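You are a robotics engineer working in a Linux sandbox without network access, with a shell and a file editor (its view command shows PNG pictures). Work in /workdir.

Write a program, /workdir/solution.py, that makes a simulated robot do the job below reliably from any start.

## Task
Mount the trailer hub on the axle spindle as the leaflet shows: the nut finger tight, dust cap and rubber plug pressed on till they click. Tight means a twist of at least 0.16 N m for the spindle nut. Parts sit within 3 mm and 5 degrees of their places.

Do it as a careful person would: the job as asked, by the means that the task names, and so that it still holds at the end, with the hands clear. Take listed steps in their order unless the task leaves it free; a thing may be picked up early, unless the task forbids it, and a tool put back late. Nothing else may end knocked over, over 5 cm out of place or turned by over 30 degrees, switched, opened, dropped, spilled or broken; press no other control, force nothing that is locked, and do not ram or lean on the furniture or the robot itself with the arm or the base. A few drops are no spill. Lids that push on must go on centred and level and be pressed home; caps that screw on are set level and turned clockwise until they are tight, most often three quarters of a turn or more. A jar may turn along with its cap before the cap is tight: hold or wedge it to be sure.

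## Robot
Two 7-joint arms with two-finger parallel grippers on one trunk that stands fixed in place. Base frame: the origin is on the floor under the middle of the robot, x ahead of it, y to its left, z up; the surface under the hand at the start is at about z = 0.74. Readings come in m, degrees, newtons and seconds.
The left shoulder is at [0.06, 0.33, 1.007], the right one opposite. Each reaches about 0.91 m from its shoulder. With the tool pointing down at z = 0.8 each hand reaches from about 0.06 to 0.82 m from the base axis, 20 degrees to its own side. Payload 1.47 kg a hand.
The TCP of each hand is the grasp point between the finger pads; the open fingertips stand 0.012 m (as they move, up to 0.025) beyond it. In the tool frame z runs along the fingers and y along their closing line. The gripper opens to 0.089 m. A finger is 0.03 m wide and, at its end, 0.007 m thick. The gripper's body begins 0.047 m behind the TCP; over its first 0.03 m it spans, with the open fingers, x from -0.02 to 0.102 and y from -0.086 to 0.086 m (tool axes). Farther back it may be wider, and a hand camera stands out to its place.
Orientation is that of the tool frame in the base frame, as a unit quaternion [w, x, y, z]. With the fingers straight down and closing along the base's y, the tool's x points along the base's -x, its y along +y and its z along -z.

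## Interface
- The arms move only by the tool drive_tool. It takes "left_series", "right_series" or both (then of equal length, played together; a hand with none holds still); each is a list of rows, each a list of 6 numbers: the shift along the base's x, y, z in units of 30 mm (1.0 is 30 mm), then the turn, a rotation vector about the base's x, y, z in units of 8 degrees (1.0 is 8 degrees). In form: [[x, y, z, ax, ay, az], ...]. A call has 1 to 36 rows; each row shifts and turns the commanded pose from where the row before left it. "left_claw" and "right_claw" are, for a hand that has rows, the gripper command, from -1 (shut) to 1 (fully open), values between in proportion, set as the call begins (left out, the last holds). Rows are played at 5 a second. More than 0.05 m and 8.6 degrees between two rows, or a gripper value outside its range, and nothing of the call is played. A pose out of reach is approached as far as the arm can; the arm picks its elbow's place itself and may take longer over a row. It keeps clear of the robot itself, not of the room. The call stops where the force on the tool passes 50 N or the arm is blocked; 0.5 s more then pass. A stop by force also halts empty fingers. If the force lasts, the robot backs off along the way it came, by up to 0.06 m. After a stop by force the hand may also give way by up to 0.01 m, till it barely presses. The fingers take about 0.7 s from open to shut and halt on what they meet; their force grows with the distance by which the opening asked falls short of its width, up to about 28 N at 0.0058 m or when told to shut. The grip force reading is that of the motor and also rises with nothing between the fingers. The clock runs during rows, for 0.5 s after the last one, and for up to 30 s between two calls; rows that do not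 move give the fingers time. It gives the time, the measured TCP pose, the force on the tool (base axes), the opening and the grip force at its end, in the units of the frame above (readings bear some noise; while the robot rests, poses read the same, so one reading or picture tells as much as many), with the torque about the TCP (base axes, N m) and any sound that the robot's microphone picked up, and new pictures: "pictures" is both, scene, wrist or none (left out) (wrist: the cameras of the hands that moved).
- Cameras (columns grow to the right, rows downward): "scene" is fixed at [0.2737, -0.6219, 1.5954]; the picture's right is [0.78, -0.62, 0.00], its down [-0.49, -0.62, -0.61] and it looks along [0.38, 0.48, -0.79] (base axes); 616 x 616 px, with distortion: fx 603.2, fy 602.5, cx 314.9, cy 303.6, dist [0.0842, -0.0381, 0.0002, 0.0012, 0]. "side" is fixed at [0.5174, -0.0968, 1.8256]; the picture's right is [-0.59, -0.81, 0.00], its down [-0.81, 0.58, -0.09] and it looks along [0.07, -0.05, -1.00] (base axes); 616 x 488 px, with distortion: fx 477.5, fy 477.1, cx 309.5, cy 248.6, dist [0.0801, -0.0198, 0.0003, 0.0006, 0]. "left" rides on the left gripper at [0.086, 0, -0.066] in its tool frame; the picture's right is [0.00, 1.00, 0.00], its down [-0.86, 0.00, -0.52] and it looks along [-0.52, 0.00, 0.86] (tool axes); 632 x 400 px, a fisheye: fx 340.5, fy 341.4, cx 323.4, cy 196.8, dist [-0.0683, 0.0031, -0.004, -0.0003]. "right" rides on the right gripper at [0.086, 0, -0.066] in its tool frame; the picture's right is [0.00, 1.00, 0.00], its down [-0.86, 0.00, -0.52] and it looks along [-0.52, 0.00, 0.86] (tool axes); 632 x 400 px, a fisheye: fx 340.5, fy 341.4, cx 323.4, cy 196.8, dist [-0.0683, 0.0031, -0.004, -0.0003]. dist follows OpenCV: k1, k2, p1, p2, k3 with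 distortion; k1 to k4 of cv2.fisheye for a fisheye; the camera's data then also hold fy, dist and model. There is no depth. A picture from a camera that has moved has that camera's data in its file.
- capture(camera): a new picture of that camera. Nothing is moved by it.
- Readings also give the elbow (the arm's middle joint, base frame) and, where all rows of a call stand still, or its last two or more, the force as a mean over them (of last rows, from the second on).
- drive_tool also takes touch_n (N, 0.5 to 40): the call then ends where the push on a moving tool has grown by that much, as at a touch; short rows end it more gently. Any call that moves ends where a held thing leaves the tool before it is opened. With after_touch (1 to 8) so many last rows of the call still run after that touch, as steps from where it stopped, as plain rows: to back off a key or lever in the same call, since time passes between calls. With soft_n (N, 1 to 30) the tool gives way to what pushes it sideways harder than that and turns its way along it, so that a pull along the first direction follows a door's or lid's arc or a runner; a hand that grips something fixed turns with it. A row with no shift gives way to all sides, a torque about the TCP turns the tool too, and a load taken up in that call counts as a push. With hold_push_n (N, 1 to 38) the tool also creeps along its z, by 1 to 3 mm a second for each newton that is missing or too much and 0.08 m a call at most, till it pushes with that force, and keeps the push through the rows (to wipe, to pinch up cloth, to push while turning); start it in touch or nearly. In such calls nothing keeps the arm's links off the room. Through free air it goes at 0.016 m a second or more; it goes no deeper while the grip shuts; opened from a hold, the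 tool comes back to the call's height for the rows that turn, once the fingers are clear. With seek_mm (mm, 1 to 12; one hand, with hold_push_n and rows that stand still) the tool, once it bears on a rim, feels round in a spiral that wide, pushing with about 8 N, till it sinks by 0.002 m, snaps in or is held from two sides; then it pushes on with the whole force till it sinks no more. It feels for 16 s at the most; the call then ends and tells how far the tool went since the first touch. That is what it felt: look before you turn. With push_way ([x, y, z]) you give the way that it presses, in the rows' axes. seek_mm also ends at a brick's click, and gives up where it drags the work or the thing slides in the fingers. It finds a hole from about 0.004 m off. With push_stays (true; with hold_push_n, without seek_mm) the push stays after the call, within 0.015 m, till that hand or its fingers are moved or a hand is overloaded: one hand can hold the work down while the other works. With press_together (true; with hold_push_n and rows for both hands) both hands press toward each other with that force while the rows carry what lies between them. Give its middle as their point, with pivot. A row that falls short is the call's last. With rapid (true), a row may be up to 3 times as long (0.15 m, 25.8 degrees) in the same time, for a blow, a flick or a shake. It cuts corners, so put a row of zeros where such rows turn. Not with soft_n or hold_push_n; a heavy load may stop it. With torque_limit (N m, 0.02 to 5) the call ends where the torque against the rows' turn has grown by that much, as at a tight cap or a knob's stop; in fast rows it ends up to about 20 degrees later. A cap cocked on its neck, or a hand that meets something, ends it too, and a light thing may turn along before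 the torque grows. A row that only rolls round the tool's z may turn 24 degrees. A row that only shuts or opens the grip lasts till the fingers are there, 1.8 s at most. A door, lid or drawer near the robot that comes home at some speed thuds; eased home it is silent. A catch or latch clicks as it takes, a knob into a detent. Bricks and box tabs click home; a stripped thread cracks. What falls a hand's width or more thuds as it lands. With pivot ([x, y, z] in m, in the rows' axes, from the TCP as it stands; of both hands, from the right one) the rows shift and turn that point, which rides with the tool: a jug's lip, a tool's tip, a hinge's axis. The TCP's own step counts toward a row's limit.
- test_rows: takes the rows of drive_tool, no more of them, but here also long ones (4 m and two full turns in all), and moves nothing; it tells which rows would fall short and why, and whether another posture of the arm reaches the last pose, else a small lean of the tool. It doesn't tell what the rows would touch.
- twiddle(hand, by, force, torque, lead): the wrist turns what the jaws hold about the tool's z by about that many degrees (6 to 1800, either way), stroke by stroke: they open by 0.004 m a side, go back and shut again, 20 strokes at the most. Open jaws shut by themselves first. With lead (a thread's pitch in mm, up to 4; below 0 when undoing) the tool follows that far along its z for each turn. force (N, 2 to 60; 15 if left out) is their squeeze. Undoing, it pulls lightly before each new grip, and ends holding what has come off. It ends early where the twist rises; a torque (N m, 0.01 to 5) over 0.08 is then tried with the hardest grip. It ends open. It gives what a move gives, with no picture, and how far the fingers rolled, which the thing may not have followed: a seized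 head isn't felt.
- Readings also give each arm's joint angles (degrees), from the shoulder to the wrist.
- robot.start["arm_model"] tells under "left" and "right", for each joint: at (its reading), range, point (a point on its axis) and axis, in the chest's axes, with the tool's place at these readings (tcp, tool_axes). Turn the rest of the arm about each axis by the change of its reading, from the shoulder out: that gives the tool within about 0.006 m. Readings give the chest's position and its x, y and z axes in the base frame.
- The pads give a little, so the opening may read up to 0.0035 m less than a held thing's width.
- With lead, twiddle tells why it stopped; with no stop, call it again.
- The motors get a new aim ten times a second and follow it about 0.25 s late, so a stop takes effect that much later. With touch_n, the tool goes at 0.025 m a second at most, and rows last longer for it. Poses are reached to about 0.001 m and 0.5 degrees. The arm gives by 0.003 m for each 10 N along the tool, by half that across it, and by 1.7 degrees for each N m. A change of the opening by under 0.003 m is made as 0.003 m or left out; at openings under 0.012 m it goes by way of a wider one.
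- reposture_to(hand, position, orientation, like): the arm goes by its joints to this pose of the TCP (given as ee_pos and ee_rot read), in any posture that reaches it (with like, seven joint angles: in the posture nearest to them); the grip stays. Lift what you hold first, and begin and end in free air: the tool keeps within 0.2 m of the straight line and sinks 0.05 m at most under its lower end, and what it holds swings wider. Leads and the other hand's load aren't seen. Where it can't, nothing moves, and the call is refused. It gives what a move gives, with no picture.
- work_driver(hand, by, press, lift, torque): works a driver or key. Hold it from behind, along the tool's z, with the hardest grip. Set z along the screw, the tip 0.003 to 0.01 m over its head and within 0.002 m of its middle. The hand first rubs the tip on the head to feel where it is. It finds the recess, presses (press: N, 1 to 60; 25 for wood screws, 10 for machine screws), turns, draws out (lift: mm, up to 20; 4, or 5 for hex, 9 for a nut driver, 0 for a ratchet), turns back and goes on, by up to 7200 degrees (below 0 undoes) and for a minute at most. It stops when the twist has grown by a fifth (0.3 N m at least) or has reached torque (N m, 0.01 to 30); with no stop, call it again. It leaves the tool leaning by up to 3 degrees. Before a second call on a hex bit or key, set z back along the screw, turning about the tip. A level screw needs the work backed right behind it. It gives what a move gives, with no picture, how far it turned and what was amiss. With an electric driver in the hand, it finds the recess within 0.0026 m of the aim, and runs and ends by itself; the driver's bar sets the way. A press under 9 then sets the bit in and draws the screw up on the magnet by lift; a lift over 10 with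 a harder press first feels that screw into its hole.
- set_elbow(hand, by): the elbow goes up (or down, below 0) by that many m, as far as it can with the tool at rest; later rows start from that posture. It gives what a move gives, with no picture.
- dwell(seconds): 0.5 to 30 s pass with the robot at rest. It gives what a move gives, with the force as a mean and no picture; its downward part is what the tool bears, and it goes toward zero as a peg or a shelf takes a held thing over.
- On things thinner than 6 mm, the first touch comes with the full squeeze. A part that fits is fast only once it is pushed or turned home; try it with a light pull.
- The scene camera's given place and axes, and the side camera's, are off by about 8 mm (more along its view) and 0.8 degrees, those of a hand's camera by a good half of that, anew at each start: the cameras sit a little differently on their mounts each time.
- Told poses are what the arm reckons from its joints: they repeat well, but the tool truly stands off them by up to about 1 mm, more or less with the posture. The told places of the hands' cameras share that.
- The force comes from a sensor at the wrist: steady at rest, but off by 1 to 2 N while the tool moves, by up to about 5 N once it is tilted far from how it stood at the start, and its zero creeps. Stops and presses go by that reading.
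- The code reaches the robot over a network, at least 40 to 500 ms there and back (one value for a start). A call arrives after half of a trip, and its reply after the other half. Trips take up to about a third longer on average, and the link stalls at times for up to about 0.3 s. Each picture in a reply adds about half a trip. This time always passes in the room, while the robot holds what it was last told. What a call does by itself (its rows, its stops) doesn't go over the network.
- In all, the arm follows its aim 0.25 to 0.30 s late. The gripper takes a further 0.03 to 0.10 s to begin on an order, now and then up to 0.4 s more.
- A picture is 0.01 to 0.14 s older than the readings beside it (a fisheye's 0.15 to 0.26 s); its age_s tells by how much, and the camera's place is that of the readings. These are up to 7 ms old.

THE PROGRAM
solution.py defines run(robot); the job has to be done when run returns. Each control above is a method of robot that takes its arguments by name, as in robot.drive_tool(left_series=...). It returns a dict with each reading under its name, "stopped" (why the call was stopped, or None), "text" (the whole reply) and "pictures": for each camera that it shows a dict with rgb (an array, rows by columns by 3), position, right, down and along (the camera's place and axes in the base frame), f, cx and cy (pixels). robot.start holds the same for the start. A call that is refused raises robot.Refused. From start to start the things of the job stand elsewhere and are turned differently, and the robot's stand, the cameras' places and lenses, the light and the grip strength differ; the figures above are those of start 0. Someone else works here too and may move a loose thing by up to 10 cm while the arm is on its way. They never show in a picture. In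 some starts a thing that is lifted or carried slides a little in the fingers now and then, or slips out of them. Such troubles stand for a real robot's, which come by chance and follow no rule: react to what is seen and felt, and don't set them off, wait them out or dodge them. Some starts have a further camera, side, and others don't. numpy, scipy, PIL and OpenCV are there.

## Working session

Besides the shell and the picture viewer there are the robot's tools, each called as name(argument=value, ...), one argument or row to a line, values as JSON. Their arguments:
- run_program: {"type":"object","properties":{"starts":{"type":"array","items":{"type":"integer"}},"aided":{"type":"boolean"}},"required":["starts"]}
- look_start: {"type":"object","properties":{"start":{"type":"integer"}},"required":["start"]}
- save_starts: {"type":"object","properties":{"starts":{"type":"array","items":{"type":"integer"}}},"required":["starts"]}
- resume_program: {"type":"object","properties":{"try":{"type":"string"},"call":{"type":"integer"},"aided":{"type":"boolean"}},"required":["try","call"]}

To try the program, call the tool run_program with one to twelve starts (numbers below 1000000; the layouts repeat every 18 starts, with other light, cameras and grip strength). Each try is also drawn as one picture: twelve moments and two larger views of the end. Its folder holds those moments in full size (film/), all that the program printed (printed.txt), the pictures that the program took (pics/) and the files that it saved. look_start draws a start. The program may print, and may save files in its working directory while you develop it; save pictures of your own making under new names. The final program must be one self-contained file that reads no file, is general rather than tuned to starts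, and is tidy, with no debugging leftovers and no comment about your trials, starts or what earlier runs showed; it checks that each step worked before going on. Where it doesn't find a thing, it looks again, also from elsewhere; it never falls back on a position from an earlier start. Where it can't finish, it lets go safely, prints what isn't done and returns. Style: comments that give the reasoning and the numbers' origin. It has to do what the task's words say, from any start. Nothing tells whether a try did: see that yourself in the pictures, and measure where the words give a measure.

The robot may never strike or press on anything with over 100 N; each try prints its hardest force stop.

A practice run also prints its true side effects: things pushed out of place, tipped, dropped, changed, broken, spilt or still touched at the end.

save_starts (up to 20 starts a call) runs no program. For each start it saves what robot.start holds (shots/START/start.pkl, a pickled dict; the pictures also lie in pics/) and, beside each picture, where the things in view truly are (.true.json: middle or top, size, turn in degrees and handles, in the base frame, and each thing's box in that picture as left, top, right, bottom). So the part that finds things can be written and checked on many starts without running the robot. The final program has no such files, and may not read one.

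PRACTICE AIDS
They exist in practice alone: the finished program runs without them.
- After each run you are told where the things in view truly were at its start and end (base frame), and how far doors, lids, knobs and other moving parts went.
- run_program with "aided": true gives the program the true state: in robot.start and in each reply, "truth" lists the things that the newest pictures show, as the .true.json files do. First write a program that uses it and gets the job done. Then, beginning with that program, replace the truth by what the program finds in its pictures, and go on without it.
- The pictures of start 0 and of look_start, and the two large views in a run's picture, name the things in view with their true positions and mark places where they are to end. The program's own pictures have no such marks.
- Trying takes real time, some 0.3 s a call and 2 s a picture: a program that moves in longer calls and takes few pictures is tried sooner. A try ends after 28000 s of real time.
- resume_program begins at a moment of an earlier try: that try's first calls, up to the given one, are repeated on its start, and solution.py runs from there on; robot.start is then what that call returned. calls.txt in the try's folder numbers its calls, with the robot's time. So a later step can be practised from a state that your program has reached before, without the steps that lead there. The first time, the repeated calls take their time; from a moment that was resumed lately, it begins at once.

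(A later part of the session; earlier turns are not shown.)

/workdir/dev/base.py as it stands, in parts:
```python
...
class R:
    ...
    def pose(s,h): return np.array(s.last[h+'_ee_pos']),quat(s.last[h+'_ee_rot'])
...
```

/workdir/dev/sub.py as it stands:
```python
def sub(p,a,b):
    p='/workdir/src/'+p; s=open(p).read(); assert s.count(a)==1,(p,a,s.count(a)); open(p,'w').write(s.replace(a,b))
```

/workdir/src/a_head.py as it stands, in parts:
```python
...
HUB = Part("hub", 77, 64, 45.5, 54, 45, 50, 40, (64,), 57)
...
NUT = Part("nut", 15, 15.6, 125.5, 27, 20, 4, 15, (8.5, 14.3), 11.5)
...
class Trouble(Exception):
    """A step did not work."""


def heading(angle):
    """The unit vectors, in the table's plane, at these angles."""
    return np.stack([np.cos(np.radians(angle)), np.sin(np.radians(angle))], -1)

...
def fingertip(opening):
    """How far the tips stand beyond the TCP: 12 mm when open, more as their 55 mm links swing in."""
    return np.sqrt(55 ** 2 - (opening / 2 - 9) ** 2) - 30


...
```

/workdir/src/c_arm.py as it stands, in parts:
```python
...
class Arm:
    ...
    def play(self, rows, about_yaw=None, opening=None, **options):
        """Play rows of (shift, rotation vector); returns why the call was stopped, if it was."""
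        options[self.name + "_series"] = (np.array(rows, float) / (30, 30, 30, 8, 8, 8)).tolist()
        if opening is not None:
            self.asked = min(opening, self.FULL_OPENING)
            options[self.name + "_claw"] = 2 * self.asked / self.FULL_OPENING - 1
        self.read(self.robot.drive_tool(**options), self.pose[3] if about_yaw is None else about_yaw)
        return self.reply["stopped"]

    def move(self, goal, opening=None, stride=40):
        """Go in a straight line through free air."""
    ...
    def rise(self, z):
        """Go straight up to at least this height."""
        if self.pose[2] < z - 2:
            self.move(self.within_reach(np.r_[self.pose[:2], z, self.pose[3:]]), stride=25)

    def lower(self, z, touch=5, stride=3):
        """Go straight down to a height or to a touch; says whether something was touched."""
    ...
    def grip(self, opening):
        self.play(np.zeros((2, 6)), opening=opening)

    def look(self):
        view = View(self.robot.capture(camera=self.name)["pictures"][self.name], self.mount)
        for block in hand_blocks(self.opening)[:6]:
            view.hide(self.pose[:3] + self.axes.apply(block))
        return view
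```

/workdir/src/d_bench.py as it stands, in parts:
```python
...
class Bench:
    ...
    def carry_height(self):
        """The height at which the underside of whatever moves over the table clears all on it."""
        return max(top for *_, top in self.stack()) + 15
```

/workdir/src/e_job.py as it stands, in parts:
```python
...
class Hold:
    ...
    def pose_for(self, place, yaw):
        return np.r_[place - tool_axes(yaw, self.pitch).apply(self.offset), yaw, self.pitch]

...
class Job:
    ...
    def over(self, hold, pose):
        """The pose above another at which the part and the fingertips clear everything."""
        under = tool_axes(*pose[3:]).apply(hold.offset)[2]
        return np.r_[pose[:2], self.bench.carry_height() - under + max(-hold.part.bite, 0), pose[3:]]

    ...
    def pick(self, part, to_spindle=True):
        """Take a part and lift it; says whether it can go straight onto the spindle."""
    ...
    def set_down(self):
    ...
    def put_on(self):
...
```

```bash
cd /workdir; cat src/e_job.py; cat src/z_dev.py; cat dev/build.sh
```

```text
# ---------------------------------------------------------------- the job

# Views that cover one arm's half of the table: x, y (to its own side), z, turn, pitch. At pitch -25
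# the camera looks about straight down; the others give the calibration its different angles.
SURVEY = ((420, 200, 1000, 45, 0), (500, 250, 980, 100, 0), (360, 480, 980, 150, -25), (620, 480, 980, 165, -25),
          (620, 120, 980, 190, -25), (380, 140, 980, 190, -25), (550, 280, 960, 185, 12), (500, 350, 980, 270, 0))
PARK = (340, 440, 1040, 180, 0)

# Underside heights below which a part is on the spindle or its seat, and may be let go.
CAUGHT = {SEAL: 100, LARGE: 100, HUB: 49, SMALL: 122, WASHER: 132, NUT: 139, RETAINER: 135, CAP: 120, PLUG: 157}
GIVE = 0.68  # mm of commanded way for each newton of a downward push


@dataclass
class Hold:
    """How a part sits in a hand."""
    arm: Arm
    part: Part
    offset: np.ndarray  # the middle of its underside, in the tool frame
    pitch: float        # the part is level as long as the tool keeps this pitch
    yaw: float = 0.0    # the tool's yaw less the part's

    def pose_for(self, place, yaw):
        return np.r_[place - tool_axes(yaw, self.pitch).apply(self.offset), yaw, self.pitch]

    def place(self):
        return self.arm.pose[:3] + self.arm.axes.apply(self.offset)


def circles_of(part):
    if part is HUB:
        return [(22.8, 77), (64, 40)]
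    return [(radius, part.face) for radius in (part.edges[:1] if part is NUT else part.edges)]


class Job:
    def __init__(self, robot):
        self.robot = robot
        self.arms = [Arm(robot, "right"), Arm(robot, "left")]
        self.bench = self.hold = None

    # ---- getting to know the bench

    def station(self, arm, x, y, z, turn, pitch):
        place = np.array([x, arm.side * y, z], float)
        return np.r_[place, arm.yaw_for(place, turn), pitch]

    def park(self, arm):
        goal = self.station(arm, *PARK)
        if np.abs(goal - arm.pose).max() > 5:
            if self.bench:
                arm.rise(self.bench.carry_height() + 30)
            arm.move(goal)

    def use(self, arm):
        """Get the other arm out of the way."""
        self.park(self.arms[1 - self.arms.index(arm)])

    def sweep(self, arm):
        self.use(arm)
        views = []
        for station in SURVEY:
            arm.move(self.station(arm, *station), opening=Arm.FULL_OPENING)
            views.append(arm.look())
        return views

    def survey(self):
        views, heights = [], []
        for arm in self.arms:
            own = self.sweep(arm)
            arm.mount, height = calibrate(own, 740.0)
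            views += own
            heights.append(height)
        self.bench = Bench(views, np.mean(heights))
        for arm in self.arms[::-1]:
            if arm.spare_reach(np.r_[self.bench.spindle + (0, 0, SPINDLE_TOP + 30), 0, 0]) > -35:
                self.sight_spindle(arm)

    def sight_spindle(self, arm):
        """Measure the spindle's tip with this arm, whose reckoning is off by up to 1 mm in its own way.

        The views go round the tip by the last joint alone, so the camera's errors cancel.
        """
        self.use(arm)
        foot, views = self.bench.spindle, []
        for turn in (315, 225, 135, 45):
            arm.move(arm.within_reach(np.r_[foot + (0, 0, SPINDLE_TOP + 40), arm.yaw_for(foot, turn), 0]),
                     opening=Arm.FULL_OPENING)
            views.append(arm.look())
        arm.spindle, share = trace(views, foot, [(SPINDLE_TIP_RADIUS, SPINDLE_TOP)], 2.0)
        note("spindle", arm.name, foot, arm.spindle, share)
        if self.upright(arm) is not None:
            arm.spindle[2] = 0
            arm.spindle[2] = self.feel(arm, 0, foot[2] + SPINDLE_TOP) - SPINDLE_TOP
            note("felt", arm.spindle[2])

    def search(self, part):
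        """Look for a part all over the table, from both hands' cameras."""
        near = self.bench.loose.pop(part, None)
        for arm in sorted(self.arms, key=lambda arm: apart(arm.shoulder, near.place) if near else 0):
            arm.rise(self.bench.carry_height() + 30)
            if part in self.bench.update(self.sweep(arm), *AREA):
                return
        raise Trouble(f"the {part.name} is not to be found")

    # ---- planning

    def best_pose(self, hold, place, yaws, things):
        """The cost and pose that bring a hold to a place with most room and reach to spare."""
        arm, best = hold.arm, (np.inf, None)
        hand = np.concatenate(hand_blocks(hold.part.width + 18))
        things = things[apart(things, place) < 220]
        for yaw in yaws:
            turn = arm.turn_for(place, yaw)
            pose = hold.pose_for(place, arm.yaw_for(place, turn))
            spare = min(arm.spare_reach(pose), arm.spare_reach(self.over(hold, pose)))
            cost = abs(turn - 180) / 60 + max(20 - spare, 0) / 10
            if Arm.TURNS[0] <= turn <= Arm.TURNS[1] and spare >= 0 and cost < best[0]:
                gap = self.bench.clearance(pose[:3] + tool_axes(*pose[3:]).apply(hand), things)
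                cost += max(16 - gap, 0) ** 2 / 10
                if gap > 3 and cost < best[0]:
                    best = cost, pose
        return best

    def over(self, hold, pose):
        """The pose above another at which the part and the fingertips clear everything."""
        under = tool_axes(*pose[3:]).apply(hold.offset)[2]
        return np.r_[pose[:2], self.bench.carry_height() - under + max(-hold.part.bite, 0), pose[3:]]

    def ways_to_pick(self, part, mounted=None):
        """(cost, hold, pose) for each hand and pitch that can take the part where it lies."""
        lying, things = self.bench.loose[part], self.bench.obstacles(part, mounted)
        if part is NUT:  # by its flats
            turns = np.arange(30, 360, 60)
        elif part is HUB:  # between its studs
            turns = np.arange(45, 360, 90)
        elif lying is self.bench.rest:  # beside the ridge
            turns = (0, -10, 10, -20, 20, 180, 170, 190, 160, 200)
        else:
            turns = np.arange(0, 360, 10)
        for arm in self.arms:
            for pitch, price in ((0, 0), (-10, 3), (10, 6), (-20, 8), (20, 14), (-30, 14)):
                # A leaning finger takes the part near its lower corner, and that stays off the table.
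                corner = 8 * np.sign(pitch)
                bite = max(part.bite, self.bench.table + 1 + corner * np.sin(np.radians(pitch)) - lying.place[2])
                offset = (corner, 0, fingertip(part.squeeze)) + tool_axes(0, pitch).inv().apply((0, 0, -bite))
                hold = Hold(arm, part, offset, pitch)
                cost, pose = self.best_pose(hold, lying.place, lying.yaw + np.array(turns), things)
                if pose is not None:
                    hold.yaw = pose[3] - lying.yaw
                    yield cost + price, hold, pose

    def way_onto_spindle(self, hold):
        part, arm = hold.part, hold.arm
        if arm.spindle is None or abs(hold.pitch) > (0 if part is NUT else 10):  # the nut is turned about the tool
            return np.inf, None
        # The leaflet shows the studs on the plate's diagonals.
        yaws = self.bench.plate_yaw + 45 + hold.yaw + np.arange(0, 360, 90) if part is HUB else np.arange(0, 360, 10)
        things = self.bench.obstacles(part)
        things = things[(apart(things, arm.spindle) > 5) & (apart(things, self.bench.loose[part].place) > (55 if part is HUB else 0))
                        if part in self.bench.loose else (apart(things, arm.spindle) > 5)]
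        return self.best_pose(hold, arm.spindle + (0, 0, max(part.seat, 80 if part in (SEAL, LARGE) else 0)), yaws, things)

    def way_to_free_spot(self, hold, near):
        """A pose that sets the part down in the open, in easy reach of a hand that reaches the spindle."""
        bench, part = self.bench, hold.part
        things, spots = bench.obstacles(part, bench.mounted + [HUB]), cells(AREA[0], (26, 52), 30.0).reshape(-1, 2)
        room = (apart(spots[:, None], things) - things[:, 2]).min(1) - part.radius
        for k in np.argsort(apart(spots, near) + 10 * np.maximum(70 - room, 0)):
            place = at_height(spots[k], bench.table)
            if (room[k] > 25 and cv2.pointPolygonTest(bench.top, tuple(spots[k]), True) > part.radius + 30
                    and bench.leaflet_height(spots[k], margin=part.radius + 80) == bench.table
                    and any(self.upright(arm) is not None and 300 < apart(place, arm.shoulder) < 640 for arm in self.arms)):
                pose = self.best_pose(hold, place, np.arange(0, 360, 15), things)[1]
                if pose is not None:
                    return pose
        raise Trouble(f"there is no free spot to set the {part.name} down")

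    def choose(self, part, to_spindle):
        """The best hold and pose to take a part, and whether it can go straight onto the spindle so."""
        ways = []
        for cost, hold, pose in self.ways_to_pick(part):
            onward = self.way_onto_spindle(hold)[0] if to_spindle else np.inf
            ways.append((cost + min(onward, 20), hold, pose, onward < 20))
        if not ways:
            raise Trouble(f"no hand can get at the {part.name}")
        return min(ways, key=lambda way: way[0])[1:]

    def upright(self, arm):
        """The pose with upright fingertips just over the finished stack, if this arm reaches it."""
        if arm.spindle is not None:
            pose = np.r_[arm.spindle[:2], self.bench.carry_height() + 24, arm.yaw_for(arm.spindle, 180), 0]
            if arm.spare_reach(np.r_[pose[:2], self.bench.table + 195, pose[3:]]) > 0:
                return arm.within_reach(pose)
        return None

    # ---- handling

    def pick(self, part, to_spindle=True):
        """Take a part and lift it; says whether it can go straight onto the spindle."""
        bench = self.bench
        for _ in range(3):
            if part not in bench.loose:
                self.search(part)
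            hold, pose, direct = self.choose(part, to_spindle)
            note("choose", part.name, hold.arm.name, pose, direct)
            arm, before = hold.arm, dict(bench.loose)
            self.use(arm)
            arm.rise(bench.carry_height() + 25)
            arm.move(self.over(hold, pose) + (0, 0, max(part.bite, 0) * 0, 0, 0), opening=part.width + 18)
            views = [arm.look()]
            if part not in bench.update(views, before[part].place, 150):
                self.search(part)
            elif all(apart(bench.loose[other].place, lying.place) < 8 for other, lying in before.items()):
                break
        else:
            raise Trouble(f"the {part.name} does not lie still")

        place = bench.loose[part].place
        hover = np.array([0, 0, part.height - part.bite + 18, 0, 0])
        arm.move(hold.pose_for(place, pose[3]) + hover)
        views.append(arm.look())
        place, share = trace(views, place, circles_of(part), 1.5)
        note("traced", bench.loose[part].place, place, share)
        if share < 0.3:
            raise Trouble(f"the {part.name} is no longer where it was")
        yaw = pose[3]
        if part in (NUT, HUB):
            step = 60 if part is NUT else 90
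            yaw += (yaw_of(part, views, place) + hold.yaw - yaw + step / 2) % step - step / 2
        pose = hold.pose_for(place, yaw)
        arm.settle(pose + hover - (0, 0, 12, 0, 0))
        if arm.lower(pose[2]):
            note("touched", arm.pose[2] - pose[2])
            if arm.pose[2] > pose[2] + 2.5:
                raise Trouble(f"the fingers met something on their way down to the {part.name}")
            arm.play([[0, 0, 1, 0, 0, 0]])
        arm.grip(part.squeeze)
        hold.offset = arm.axes.inv().apply(place - arm.pose[:3]) * (1, 0, 1)  # the fingers centre it
        self.hold = hold
        self.check_hold("gripped")
        del bench.loose[part]
        arm.move(self.over(hold, pose), stride=25)
        self.check_hold("lifted")
        return direct

    def check_hold(self, tag):
        hold = self.hold
        view = hold.arm.look()
        place, share = trace([view], hold.place(), circles_of(hold.part)[:1 if hold.part is HUB else 2], 0.3)
        note(tag, hold.part.name, round(hold.arm.opening, 1), hold.arm.reply[hold.arm.name + "_grasp_force"], hold.arm.axes.inv().apply(place - hold.place()), share)
        if hold.part is SEAL:
            plan = Plan([view], hold.place(), 24, hold.place()[2] + SEAL.face)
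            there = np.mean(np.linalg.norm(tints(plan.tone) - ORANGE, axis=-1) < 0.2)
            note("orange", there)
        if (there < 0.1) if hold.part is SEAL else (hold.arm.reply[hold.arm.name + "_grasp_force"] < 4):
            self.hold = None
            raise Trouble(f"the {hold.part.name} is not in the hand")
        if hold.part is not SEAL and share > 0.3 and tag != "gripped":
            hold.offset = hold.arm.axes.inv().apply(place - hold.arm.pose[:3])

    def release(self):
        hold, self.hold = self.hold, None
        hold.arm.grip(hold.part.width + 12)

    def set_down(self):
        hold = self.hold
        pose = self.way_to_free_spot(hold, hold.place())
        note("spot", pose)
        hold.arm.move(self.over(hold, pose), stride=30)
        hold.arm.move(pose + (0, 0, 25, 0, 0), stride=25)
        hold.arm.lower(pose[2] - 4)
        self.bench.loose[hold.part] = Lying(at_height(hold.place(), self.bench.table), hold.arm.pose[3] - hold.yaw)
        self.release()
        hold.arm.rise(self.bench.carry_height() + 25)

    def put_on(self):
        hold = self.hold
        arm, part = hold.arm, hold.part
        pose = self.way_onto_spindle(hold)[1]
        arm.move(self.over(hold, pose), stride=30)
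        self.check_hold("over")
        pose = hold.pose_for(arm.spindle, pose[3])
        arm.settle(self.over(hold, pose) - (0, 0, 11, 0, 0))
        note("settled", hold.place() - arm.spindle)
        # The palm, 47 mm behind the TCP, would meet the spindle's tip before the lowest parts are home.
        lowest = max(hold.pose_for(arm.spindle + (0, 0, part.seat - 2), pose[3])[2], arm.spindle[2] + SPINDLE_TOP - 44)
        touched = arm.lower(lowest)
        note("lowered", touched, hold.place() - arm.spindle, arm.force)
        if hold.place()[2] - arm.spindle[2] > CAUGHT[part]:
            arm.play(np.zeros((10, 6)), hold_push_n=6, seek_mm=4, push_way=[0, 0, -1])
            note("seek", hold.place() - arm.spindle, arm.force)
            arm.play([[0, 0, 6 * GIVE, 0, 0, 0]])
            if hold.place()[2] - arm.spindle[2] > CAUGHT[part]:
                arm.lower(lowest)
                note("lowered", hold.place() - arm.spindle, arm.force)
            if hold.place()[2] - arm.spindle[2] > CAUGHT[part]:
                raise Trouble(f"the {part.name} does not go on")
        arm.look()
        if part is NUT:
            self.tighten(arm)
            self.hold = None
        else:
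            self.release()
        arm.look()
        self.bench.mounted.append(part)
        arm.rise(self.bench.carry_height() + 25)
        arm.look()
        return arm

    def tighten(self, arm):
        for _ in range(8):
            reply = self.robot.twiddle(hand=arm.name, by=720, force=20, torque=0.25, lead=1.5)
            arm.read(reply, arm.pose[3])
            note("twiddle", arm.pose, reply["stopped"])
            if "rose to the torque" in reply["text"]:
                return
        raise Trouble("the nut does not get tight")

    def feel(self, arm, opening, expected):
        """Touch the top of the stack with the fingertips; returns its height over the table."""
        self.use(arm)
        arm.rise(self.bench.carry_height() + 25)
        arm.move(self.upright(arm), opening=opening)
        tips = arm.spindle[2] + fingertip(opening)
        arm.settle(np.r_[arm.spindle[:2], max(tips + expected + 6, self.bench.carry_height() + 15), arm.pose[3], 0])
        arm.lower(tips + expected + 4, stride=4)
        arm.lower(tips + expected - 5, touch=4, stride=1)
        return arm.pose[2] - tips

    def press(self, arm):
        before = arm.force.copy()
        for _ in range(25):
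            push = arm.force - before
            stop = arm.play([[*(0.15 * push[:2]), -1.5, 0, 0, 0]] * 2)
            note("press", arm.pose[:3] - arm.spindle, arm.force - before, stop)
            if "snap" in arm.reply["text"]:
                return
            if stop:
                break
        raise Trouble("no click")

    def mount(self, part):
        for attempt in range(4):
            try:
                if not self.pick(part):
                    self.set_down()
                    continue
                arm = self.put_on()
                break
            except Trouble as trouble:
                note("TROUBLE", trouble)
                if self.hold:
                    raise
                for arm in self.arms:
                    if arm.pose[2] < 1000:
                        arm.grip(arm.opening + 10)
                        arm.rise(self.bench.carry_height() + 25)
                        arm.look()
        else:
            raise Trouble(f"the {part.name} could not be mounted")
        if part.seat > 100:
            arm = arm if self.upright(arm) is not None else self.arms[1 - self.arms.index(arm)]
            top = self.feel(arm, 0 if part in (CAP, PLUG) else 21, part.seat + part.height)
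            note("top", part.name, round(top - part.seat - part.height, 1))
            if part in (CAP, PLUG):
                self.press(arm)
            arm.rise(self.bench.carry_height() + 25)

    def make_room(self):
        """Move the parts that the mounted hub would shut in."""
        for part in PARTS[PARTS.index(HUB) + 1:]:
            if part in self.bench.loose and min([way[0] for way in self.ways_to_pick(part, PARTS[:3])] + [99]) > 12:
                self.pick(part, to_spindle=False)
                self.set_down()


def run(robot):
    job = Job(robot)
    try:
        job.survey()
        for part in PARTS:
            if part is HUB:
                job.make_room()
            job.mount(part)
        print("Done.")
    except Trouble as trouble:
        print("Not done:", trouble)
    for arm in job.arms:
        job.park(arm)


# ---- development hook
import sys, pickle, traceback
np.set_printoptions(precision=2, suppress=True, linewidth=200)
_LOG, _N = [], [0]
def note(*a):
    _LOG.append("%d %s" % (_N[0], " ".join(("%.2f" % x if isinstance(x, float) else str(x)) for x in a)))
class _Spy:
    def __init__(s, robot): s.r = robot; s.start = robot.start; s.Refused = robot.Refused; s.calls = []
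    def __getattr__(s, name):
        def call(**kw):
            r = getattr(s.r, name)(**kw); _N[0] += 1
            f, who = sys._getframe(1), []
            while f and len(who) < 4: who.append(f.f_code.co_name); f = f.f_back
            s.calls.append((_N[0], name, who, kw, {k: v for k, v in r.items() if k != "pictures"}))
            extra = [l for l in r.get("text", "").split("\n") if l and not l.startswith(("time_s", "left_", "right_", "chest")) and name != "capture"]
            extra = [l for l in extra if "joints allow" not in l and "as much as was asked" not in l]
            if extra: _LOG.append("   %d [%s] %s" % (_N[0], "<".join(who[1:3]), " / ".join(extra)[:400]))
            return r
        return call
_run = run
def run(robot):
    spy = _Spy(robot)
    try: _run(spy)
    except Exception: _LOG.append(traceback.format_exc()); print(_LOG[-1][-600:])
    open("log.txt", "w").write("\n".join(_LOG) + "\n"); pickle.dump(spy.calls, open("calls.pkl", "wb"))
    print(_N[0], "calls;", [l[:110] for l in _LOG if "TROUBLE" in l][:5])
#!/bin/bash
cd /workdir; if [ "$1" = final ]; then cat src/[a-y]_*.py | grep -v '^ *note(' > solution.py; else cat src/[a-z]_*.py > solution.py; fi; python3 -m py_compile solution.py && wc -l solution.py
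```

```bash
cd /workdir; ls runs | tail; ls runs/015_start120; cat runs/015_start120/log.txt | cut -c1-260; cat dev/off.py; cat dev/inhand.py
```

```text
011_start114
011_start115
011_start116
011_start117
011_start118
011_start119
012_start120
013_start120
014_start120
015_start120
calls.pkl
calls.txt
film
film.png
log.txt
pics
printed.txt
solution.py
43 spindle right [ 710.75 -180.75  739.09] [ 709.92 -180.53  738.88] 0.72
49 felt 740.94
49 choose grease seal right [ 577.5  -235.5   763.41 -170.      0.  ] True
54 traced [ 578.   -236.    739.09] [ 577.8  -235.84  739.29] 0.89
60 gripped grease seal 45.50 2.60 [ 1.07 -5.18 -0.04] 0.33
60 orange 0.23
62 lifted grease seal 45.50 1.70 [ 1.01 -5.31 -0.04] 0.30
62 orange 0.22
64 over grease seal 45.50 1.60 [ 0.34 -4.89 -0.03] 0.23
64 orange 0.23
67 settled [  0.65  -0.06 151.14]
68 lowered False [-0.05 -0.06 79.04] [0.1 0.4 0.2]
73 choose large bearing right [ 615.5   -60.5   763.41 -190.      0.  ] True
77 traced [617.   -60.   739.09] [616.63 -60.6  740.97] 0.83
83 gripped large bearing 52.10 22.20 [ 0.49 -1.67 -0.  ] 0.88
85 lifted large bearing 52.10 22.00 [ 0.2  -1.48 -0.01] 0.80
87 over large bearing 52.10 21.60 [ 0.3   0.53 -0.01] 0.84
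90 settled [ -0.67  -0.37 151.25]
91 lowered False [-0.42 -0.57 81.65] [-0.1  0.1 -1.1]
96 choose hub left [800.77  59.55 813.28 179.45 -30.  ] False
102 traced [804.    59.   739.09] [804.25  58.93 740.42] 0.86
108 gripped hub 55.40 27.80 [ 0.02  1.27 -0.  ] 0.73
112 lifted hub 55.40 27.60 [-0.3   0.85 -0.18] 0.73
112 spot [611.68 -12.1  812.76 150.   -30.  ]
117 choose hub right [ 616.53  -15.54  812.41 -119.87    0.  ] True
123 traced [618.03 -16.04 739.09] [617.67 -15.   740.59] 0.80
130 gripped hub 56.10 27.90 [ 0.75 -1.73 -0.02] 0.75
132 lifted hub 56.10 27.90 [ 1.31 -1.27 -0.01] 0.77
134 over hub 56.10 27.50 [-2.99 -0.22 -0.02] 0.77
137 settled [ -0.32  -0.73 150.88]
138 lowered False [-0.63 -0.19 45.98] [ -0.4   0.4 -11.7]
143 choose small bearing right [ 582.5  -497.5   770.35 -200.      0.  ] True
147 traced [ 583.   -497.    739.09] [ 582.88 -496.7   739.53] 0.96
153 gripped small bearing 43.60 21.90 [ 0.01 -1.3  -0.02] 0.74
155 lifted small bearing 43.60 21.40 [ 0.47 -1.28 -0.03] 0.65
157 over small bearing 43.20 21.50 [ 1.18 -0.09 -0.05] 0.61
160 settled [ -0.4    0.42 151.37]
161 lowered True [  1.17  -0.79 115.89] [ 3.2 -0.3 -0.2]
172 top small bearing 0.90
173 choose washer right [ 619.  -382.   782.7 -182.     0. ] True
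177 traced [ 619.5  -381.5   760.09] [ 619.43 -381.24  760.72] 0.99
183 gripped washer 37.30 16.20 [ 0.03 -1.68 -0.02] 0.72
185 lifted washer 37.30 16.60 [ 0.9  -1.5  -0.03] 0.56
187 over washer 37.30 16.20 [-0.51 -0.1  -0.04] 0.48
190 settled [ -0.32  -0.21 154.14]
191 lowered True [ -0.17   0.08 125.24] [0.4 0.6 0.9]
202 top washer 1.00
203 choose nut right [ 534.03   64.96  768.08 -159.58    0.  ] True
207 traced [534.53  65.46 739.09] [534.71  65.86 740.72] 0.91
213 gripped nut 26.70 21.50 [ 0.11 -1.68 -0.01] 0.88
215 lifted nut 26.70 22.30 [-0.09 -1.4  -0.01] 0.88
217 over nut 26.70 21.70 [ 0.15 -0.31 -0.01] 0.83
220 settled [ -0.02  -0.07 152.01]
221 lowered True [  1.05   0.54 135.19] [0.3 0.8 0.8]
   223 [put_on<mount] fingers rolled: 720.0 / strokes: 6
223 twiddle [ 711.1  -181.7   903.9  -170.71    0.1 ] None
   224 [put_on<mount] fingers rolled: 720.0 / strokes: 6
224 twiddle [ 710.3  -181.5   903.4  -171.4     0.25] None
   225 [put_on<mount] fingers rolled: 700.0 / strokes: 7 / stopped: the twist at the wrist rose to the torque asked for
225 twiddle [ 710.7  -181.3   902.9  -166.67    0.62] the twist at the wrist rose to the torque asked for
234 top nut 0.80
235 choose nut retainer right [ 492.  -310.   765.7 -180.     0. ] True
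239 traced [ 492.5  -310.5   739.09] [ 493.23 -310.17  740.13] 0.97
245 gripped nut retainer 37.00 16.90 [ 0.97 -1.65 -0.02] 0.72
247 lifted nut retainer 37.00 16.50 [ 1.14 -1.31 -0.02] 0.62
249 over nut retainer 37.00 16.50 [ 0.64 -0.25 -0.02] 0.60
252 settled [  0.32   0.22 151.33]
253 lowered False [  0.62   0.39 131.94] [2.5 1.3 2.7]
264 top nut retainer 0.80
265 choose dust cap right [ 733.5  -471.5   779.23 -190.      0.  ] True
269 traced [ 734.   -471.    739.09] [ 733.81 -470.49  739.53] 0.88
275 gripped dust cap 56.10 16.20 [-0.47 -1.62 -0.06] 0.62
277 lifted dust cap 56.10 16.60 [-0.63 -1.72 -0.05] 0.62
279 over dust cap 56.10 16.30 [ 0.2   0.09 -0.05] 0.62
282 settled [  0.33   0.41 151.69]
283 lowered True [  0.14   0.01 116.19] [-0.4  0.5  0.5]
294 top dust cap 0.40
295 press [  0.58   0.13 182.06] [-1.1 -0.3  3.3] None
296 press [  0.38   0.23 181.96] [-0.6 -0.5  6.8] None
297 press [  0.28   0.13 181.96] [-0.6 -0.1 10.1] None
298 press [  0.38   0.03 181.86] [-2.1 -0.4 13.8] None
299 press [  0.18   0.23 181.66] [-2.5 -0.7 16.9] None
   300 [press<mount] heard: snap
300 press [ -0.42  -0.17 181.26] [-2.9 -0.9 19.3] None
303 choose rubber plug left [666.5  256.5  767.86 170.     0.  ] False
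309 traced [667.   256.   739.09] [666.77 256.07 741.02] 0.72
315 gripped rubber plug 31.40 7.90 [ 0.02  1.12 -0.01] 0.45
317 lifted rubber plug 31.40 8.30 [-0.04  1.27 -0.01] 0.43
317 spot [526.02 105.89 767.96 150.     0.  ]
322 choose rubber plug right [ 525.17  105.26  767.86 -139.91    0.  ] True
328 traced [526.67 105.76 739.09] [526.57 106.62 739.86] 0.75
334 gripped rubber plug 31.40 7.80 [-0.2  -1.68  0.  ] 0.62
336 lifted rubber plug 31.40 8.00 [-0.26 -1.43 -0.  ] 0.50
   337 [move<put_on] heard: thud / stopped in row 8 (right hand): the held thing left the tool; the commanded pose is now the measured one
337 TROUBLE the right arm was stopped: stopped in row 8 (right hand): the held thing left the tool; the commanded pose is now the measured one
import sys,glob,time,pickle; sys.path[:0]=['/workdir/dev']
import cam
src=''.join(open(f).read() for f in sorted(glob.glob('/workdir/src/[a-y]_*.py')))
exec(compile(src,'sol','exec'))
np.set_printoptions(precision=2,suppress=True,linewidth=200)
TN=dict(zip(PARTS,['grease seal','large bearing','trailer hub','small bearing','thrust washer','spindle nut','nut retainer','dust cap','grease plug']))
def mkview(f,mount=np.zeros(6),opening=88.9):
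    c=cam.load(f); v=View(c,mount)
    A=np.array([[0,1,0],[-0.857,0,-0.515],[-0.515,0,0.857]]); R=v.told_axes.T@A; tcp=v.told_place-R@np.array([86,0,-66.])
    b=hand_blocks(opening)
    for k in range(6): v.hide(tcp+b[k]@R.T)
    return v
def survey(s,run='011'):
    try: return [mkview(f,m) for f,m in pickle.load(open(f'/tmp/sv_{run}_{s}.pkl','rb'))]
    except FileNotFoundError: pass
    out=[];rec=[]
    for h in('right','left'):
        fs=sorted(glob.glob(f'/workdir/runs/{run}_start{s}/pics/*_{h}.png'))[1:9]
        vs=[mkview(f) for f in fs]; m,z=calibrate(vs,740.); print(s,h,m,round(z,2)); out+=vs; rec+=[(f,m) for f in fs]
    pickle.dump(rec,open(f'/tmp/sv_{run}_{s}.pkl','wb')); return out
def load_run(d):
    "calls, and {call number: picture file}"
    calls=pickle.load(open(d+'/calls.pkl','rb')); fs=sorted(f for f in glob.glob(d+'/pics/*.png') if '/000_' not in f)
    fs.sort(key=lambda f:int(f.split('/')[-1].split('_')[0]))
    caps=[c for c in calls if c[1]=='capture']; assert len(caps)==len(fs),(len(caps),len(fs))
    return calls,{c[0]:f for c,f in zip(caps,fs)}
def cal_run(d):
    calls,P=load_run(d); k=sorted(P); out={}; V=[]
    for h,ks in(('right',k[:8]),('left',k[8:16])):
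        vs=[mkview(P[i]) for i in ks]; out[h],z=calibrate(vs,740.); V+=vs; print(h,out[h],z)
    return calls,P,out,V
exec(open('/workdir/dev/off.py').read())
d=sys.argv[1]; calls=pickle.load(open(d+'/calls.pkl','rb')); last=None
for n,name,who,kw,r in calls:
    if name!='capture': last=r; continue
    if 'check_hold' not in who and 'put_on' not in who[:2]: continue
    h=kw['camera']; tcp=1000*np.array(last[h+'_ee_pos']); R=Rotation.from_quat(np.roll(last[h+'_ee_rot'],-1))
    t=min(r['truth'],key=lambda t:np.linalg.norm(1000*np.array(t['centre'])-tcp))
    print(n,who[1:3],t['name'],R.inv().apply(1000*np.array(t['centre'])-tcp).round(1),'tilt',t['tilt'],'w',last[h+'_grip_width'])
```

View /workdir/start0/pics/000_scene.png

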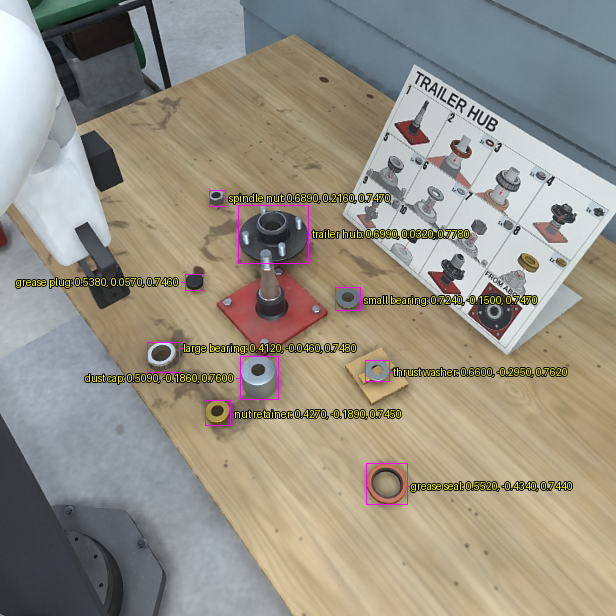

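```bash
cd /workdir; cat > /tmp/e1.py <<'EOF'
import sys; sys.path.insert(0,'/workdir/dev')
from sub import sub
sub('a_head.py','''    """A step did not work."""
''','''    """A step did not work."""


class Lost(Trouble):
    """The part is no longer between the fingers."""
''')
sub('c_arm.py','''        return self.reply["stopped"]
''','''        stop = self.reply["stopped"]
        if stop and "left the tool" in stop:
            raise Lost(f"a part slipped out of the {self.name} hand")
        return stop
''')
sub('e_job.py','''            self.hold = None
            raise Trouble(f"the {hold.part.name} is not in the hand")''','''            raise Lost(f"the {hold.part.name} is not in the hand")''')
sub('e_job.py','''        for attempt in range(4):
            try:
                if not self.pick(part):
                    self.set_down()
                    continue
                arm = self.put_on()
                break
            except Trouble as trouble:
                note("TROUBLE", trouble)
                if self.hold:
                    raise
                for arm in self.arms:
                    if arm.pose[2] < 1000:
                        arm.grip(arm.opening + 10)
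                        arm.rise(self.bench.carry_height() + 25)
                        arm.look()
''','''        for attempt in range(6):
            try:
                if self.hold:
                    self.hold.arm.move(self.over(self.hold, self.hold.arm.pose))
                    self.set_down()
                if not self.pick(part):
                    self.set_down()
                    continue
                arm = self.put_on()
                break
            except Trouble as trouble:
                note("TROUBLE", trouble)
                if "not to be found" in str(trouble):
                    raise
                if isinstance(trouble, Lost) and self.hold:
                    self.hold.arm.grip(part.width + 12)
                    self.bench.loose.pop(part, None)
                    self.hold = None
                if not self.hold:
                    for arm in self.arms:
                        arm.rise(self.bench.carry_height() + 25)
''')
sub('e_job.py','''hold.pose_for(arm.spindle + (0, 0, part.seat - 2), pose[3])[2]''','''hold.pose_for(arm.spindle + (0, 0, part.seat - (8 if part is HUB else 3)), pose[3])[2]''')
sub('e_job.py','''            if "rose to the torque" in reply["text"]:
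                return
''','''            if "rose to the torque" in reply["text"]:
                return
            arm.lower(max(arm.pose[2] - 3, arm.spindle[2] + 128 + fingertip(NUT.width)))
''')
EOF
python3 /tmp/e1.py
cat > src/z_dev.py <<'EOF'


# ---- development hook
import sys, pickle, traceback
np.set_printoptions(precision=2, suppress=True, linewidth=200)
_LOG, _N = [], [0]
_ZS = {'grease seal': 789, 'large bearing': 802, 'trailer hub': 824, 'small bearing': 855, 'thrust washer': 864, 'spindle nut': 873, 'nut retainer': 877, 'dust cap': 877, 'grease plug': 901}
def note(*a):
    _LOG.append("%d %s" % (_N[0], " ".join(("%.2f" % x if isinstance(x, float) else str(x)) for x in a)))
def _tell(r):
    return "; ".join("%s %s t%s" % (t["name"], np.round(1000 * np.array(t["centre"])).astype(int), t.get("tilt")) for t in r.get("truth", []) if t["name"] in _ZS)
class _Spy:
    def __init__(s, robot): s.r = robot; s.start = robot.start; s.Refused = robot.Refused; s.calls = []
    def __getattr__(s, name):
        def call(**kw):
            r = getattr(s.r, name)(**kw); _N[0] += 1
            f, who = sys._getframe(1), []
            while f and len(who) < 5: who.append(f.f_code.co_name); f = f.f_back
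            s.calls.append((_N[0], name, who, kw, {k: v for k, v in r.items() if k != "pictures"}))
            extra = [l for l in r.get("text", "").split("\n") if l and not l.startswith(("time_s", "left_", "right_", "chest")) and name != "capture"]
            extra = [l for l in extra if "joints allow" not in l and "as much as was asked" not in l]
            if extra: _LOG.append("   %d [%s] %s" % (_N[0], "<".join(who[1:3]), " / ".join(extra)[:400]))
            if "truth" in s.start and any("left the tool" in l or "thud" in l for l in extra):
                _LOG.append("   DROP at %s %s: %s" % (r["left_ee_pos"], r["right_ee_pos"], _tell(s.capture(camera="scene"))))
            return r
        return call
_run = run
def run(robot):
    spy = _Spy(robot)
    try: _run(spy)
    except Exception: _LOG.append(traceback.format_exc()); print(_LOG[-1][-600:])
    if "truth" in spy.start: _LOG.append("END " + _tell(spy.capture(camera="scene")))
    open("log.txt", "w").write("\n".join(_LOG) + "\n"); pickle.dump(spy.calls, open("calls.pkl", "wb"))
    print(_N[0], "calls;", [l[:90] for l in _LOG if "TROUBLE" in l][:6])
EOF
dev/build.sh
```

```text
1014 solution.py
```

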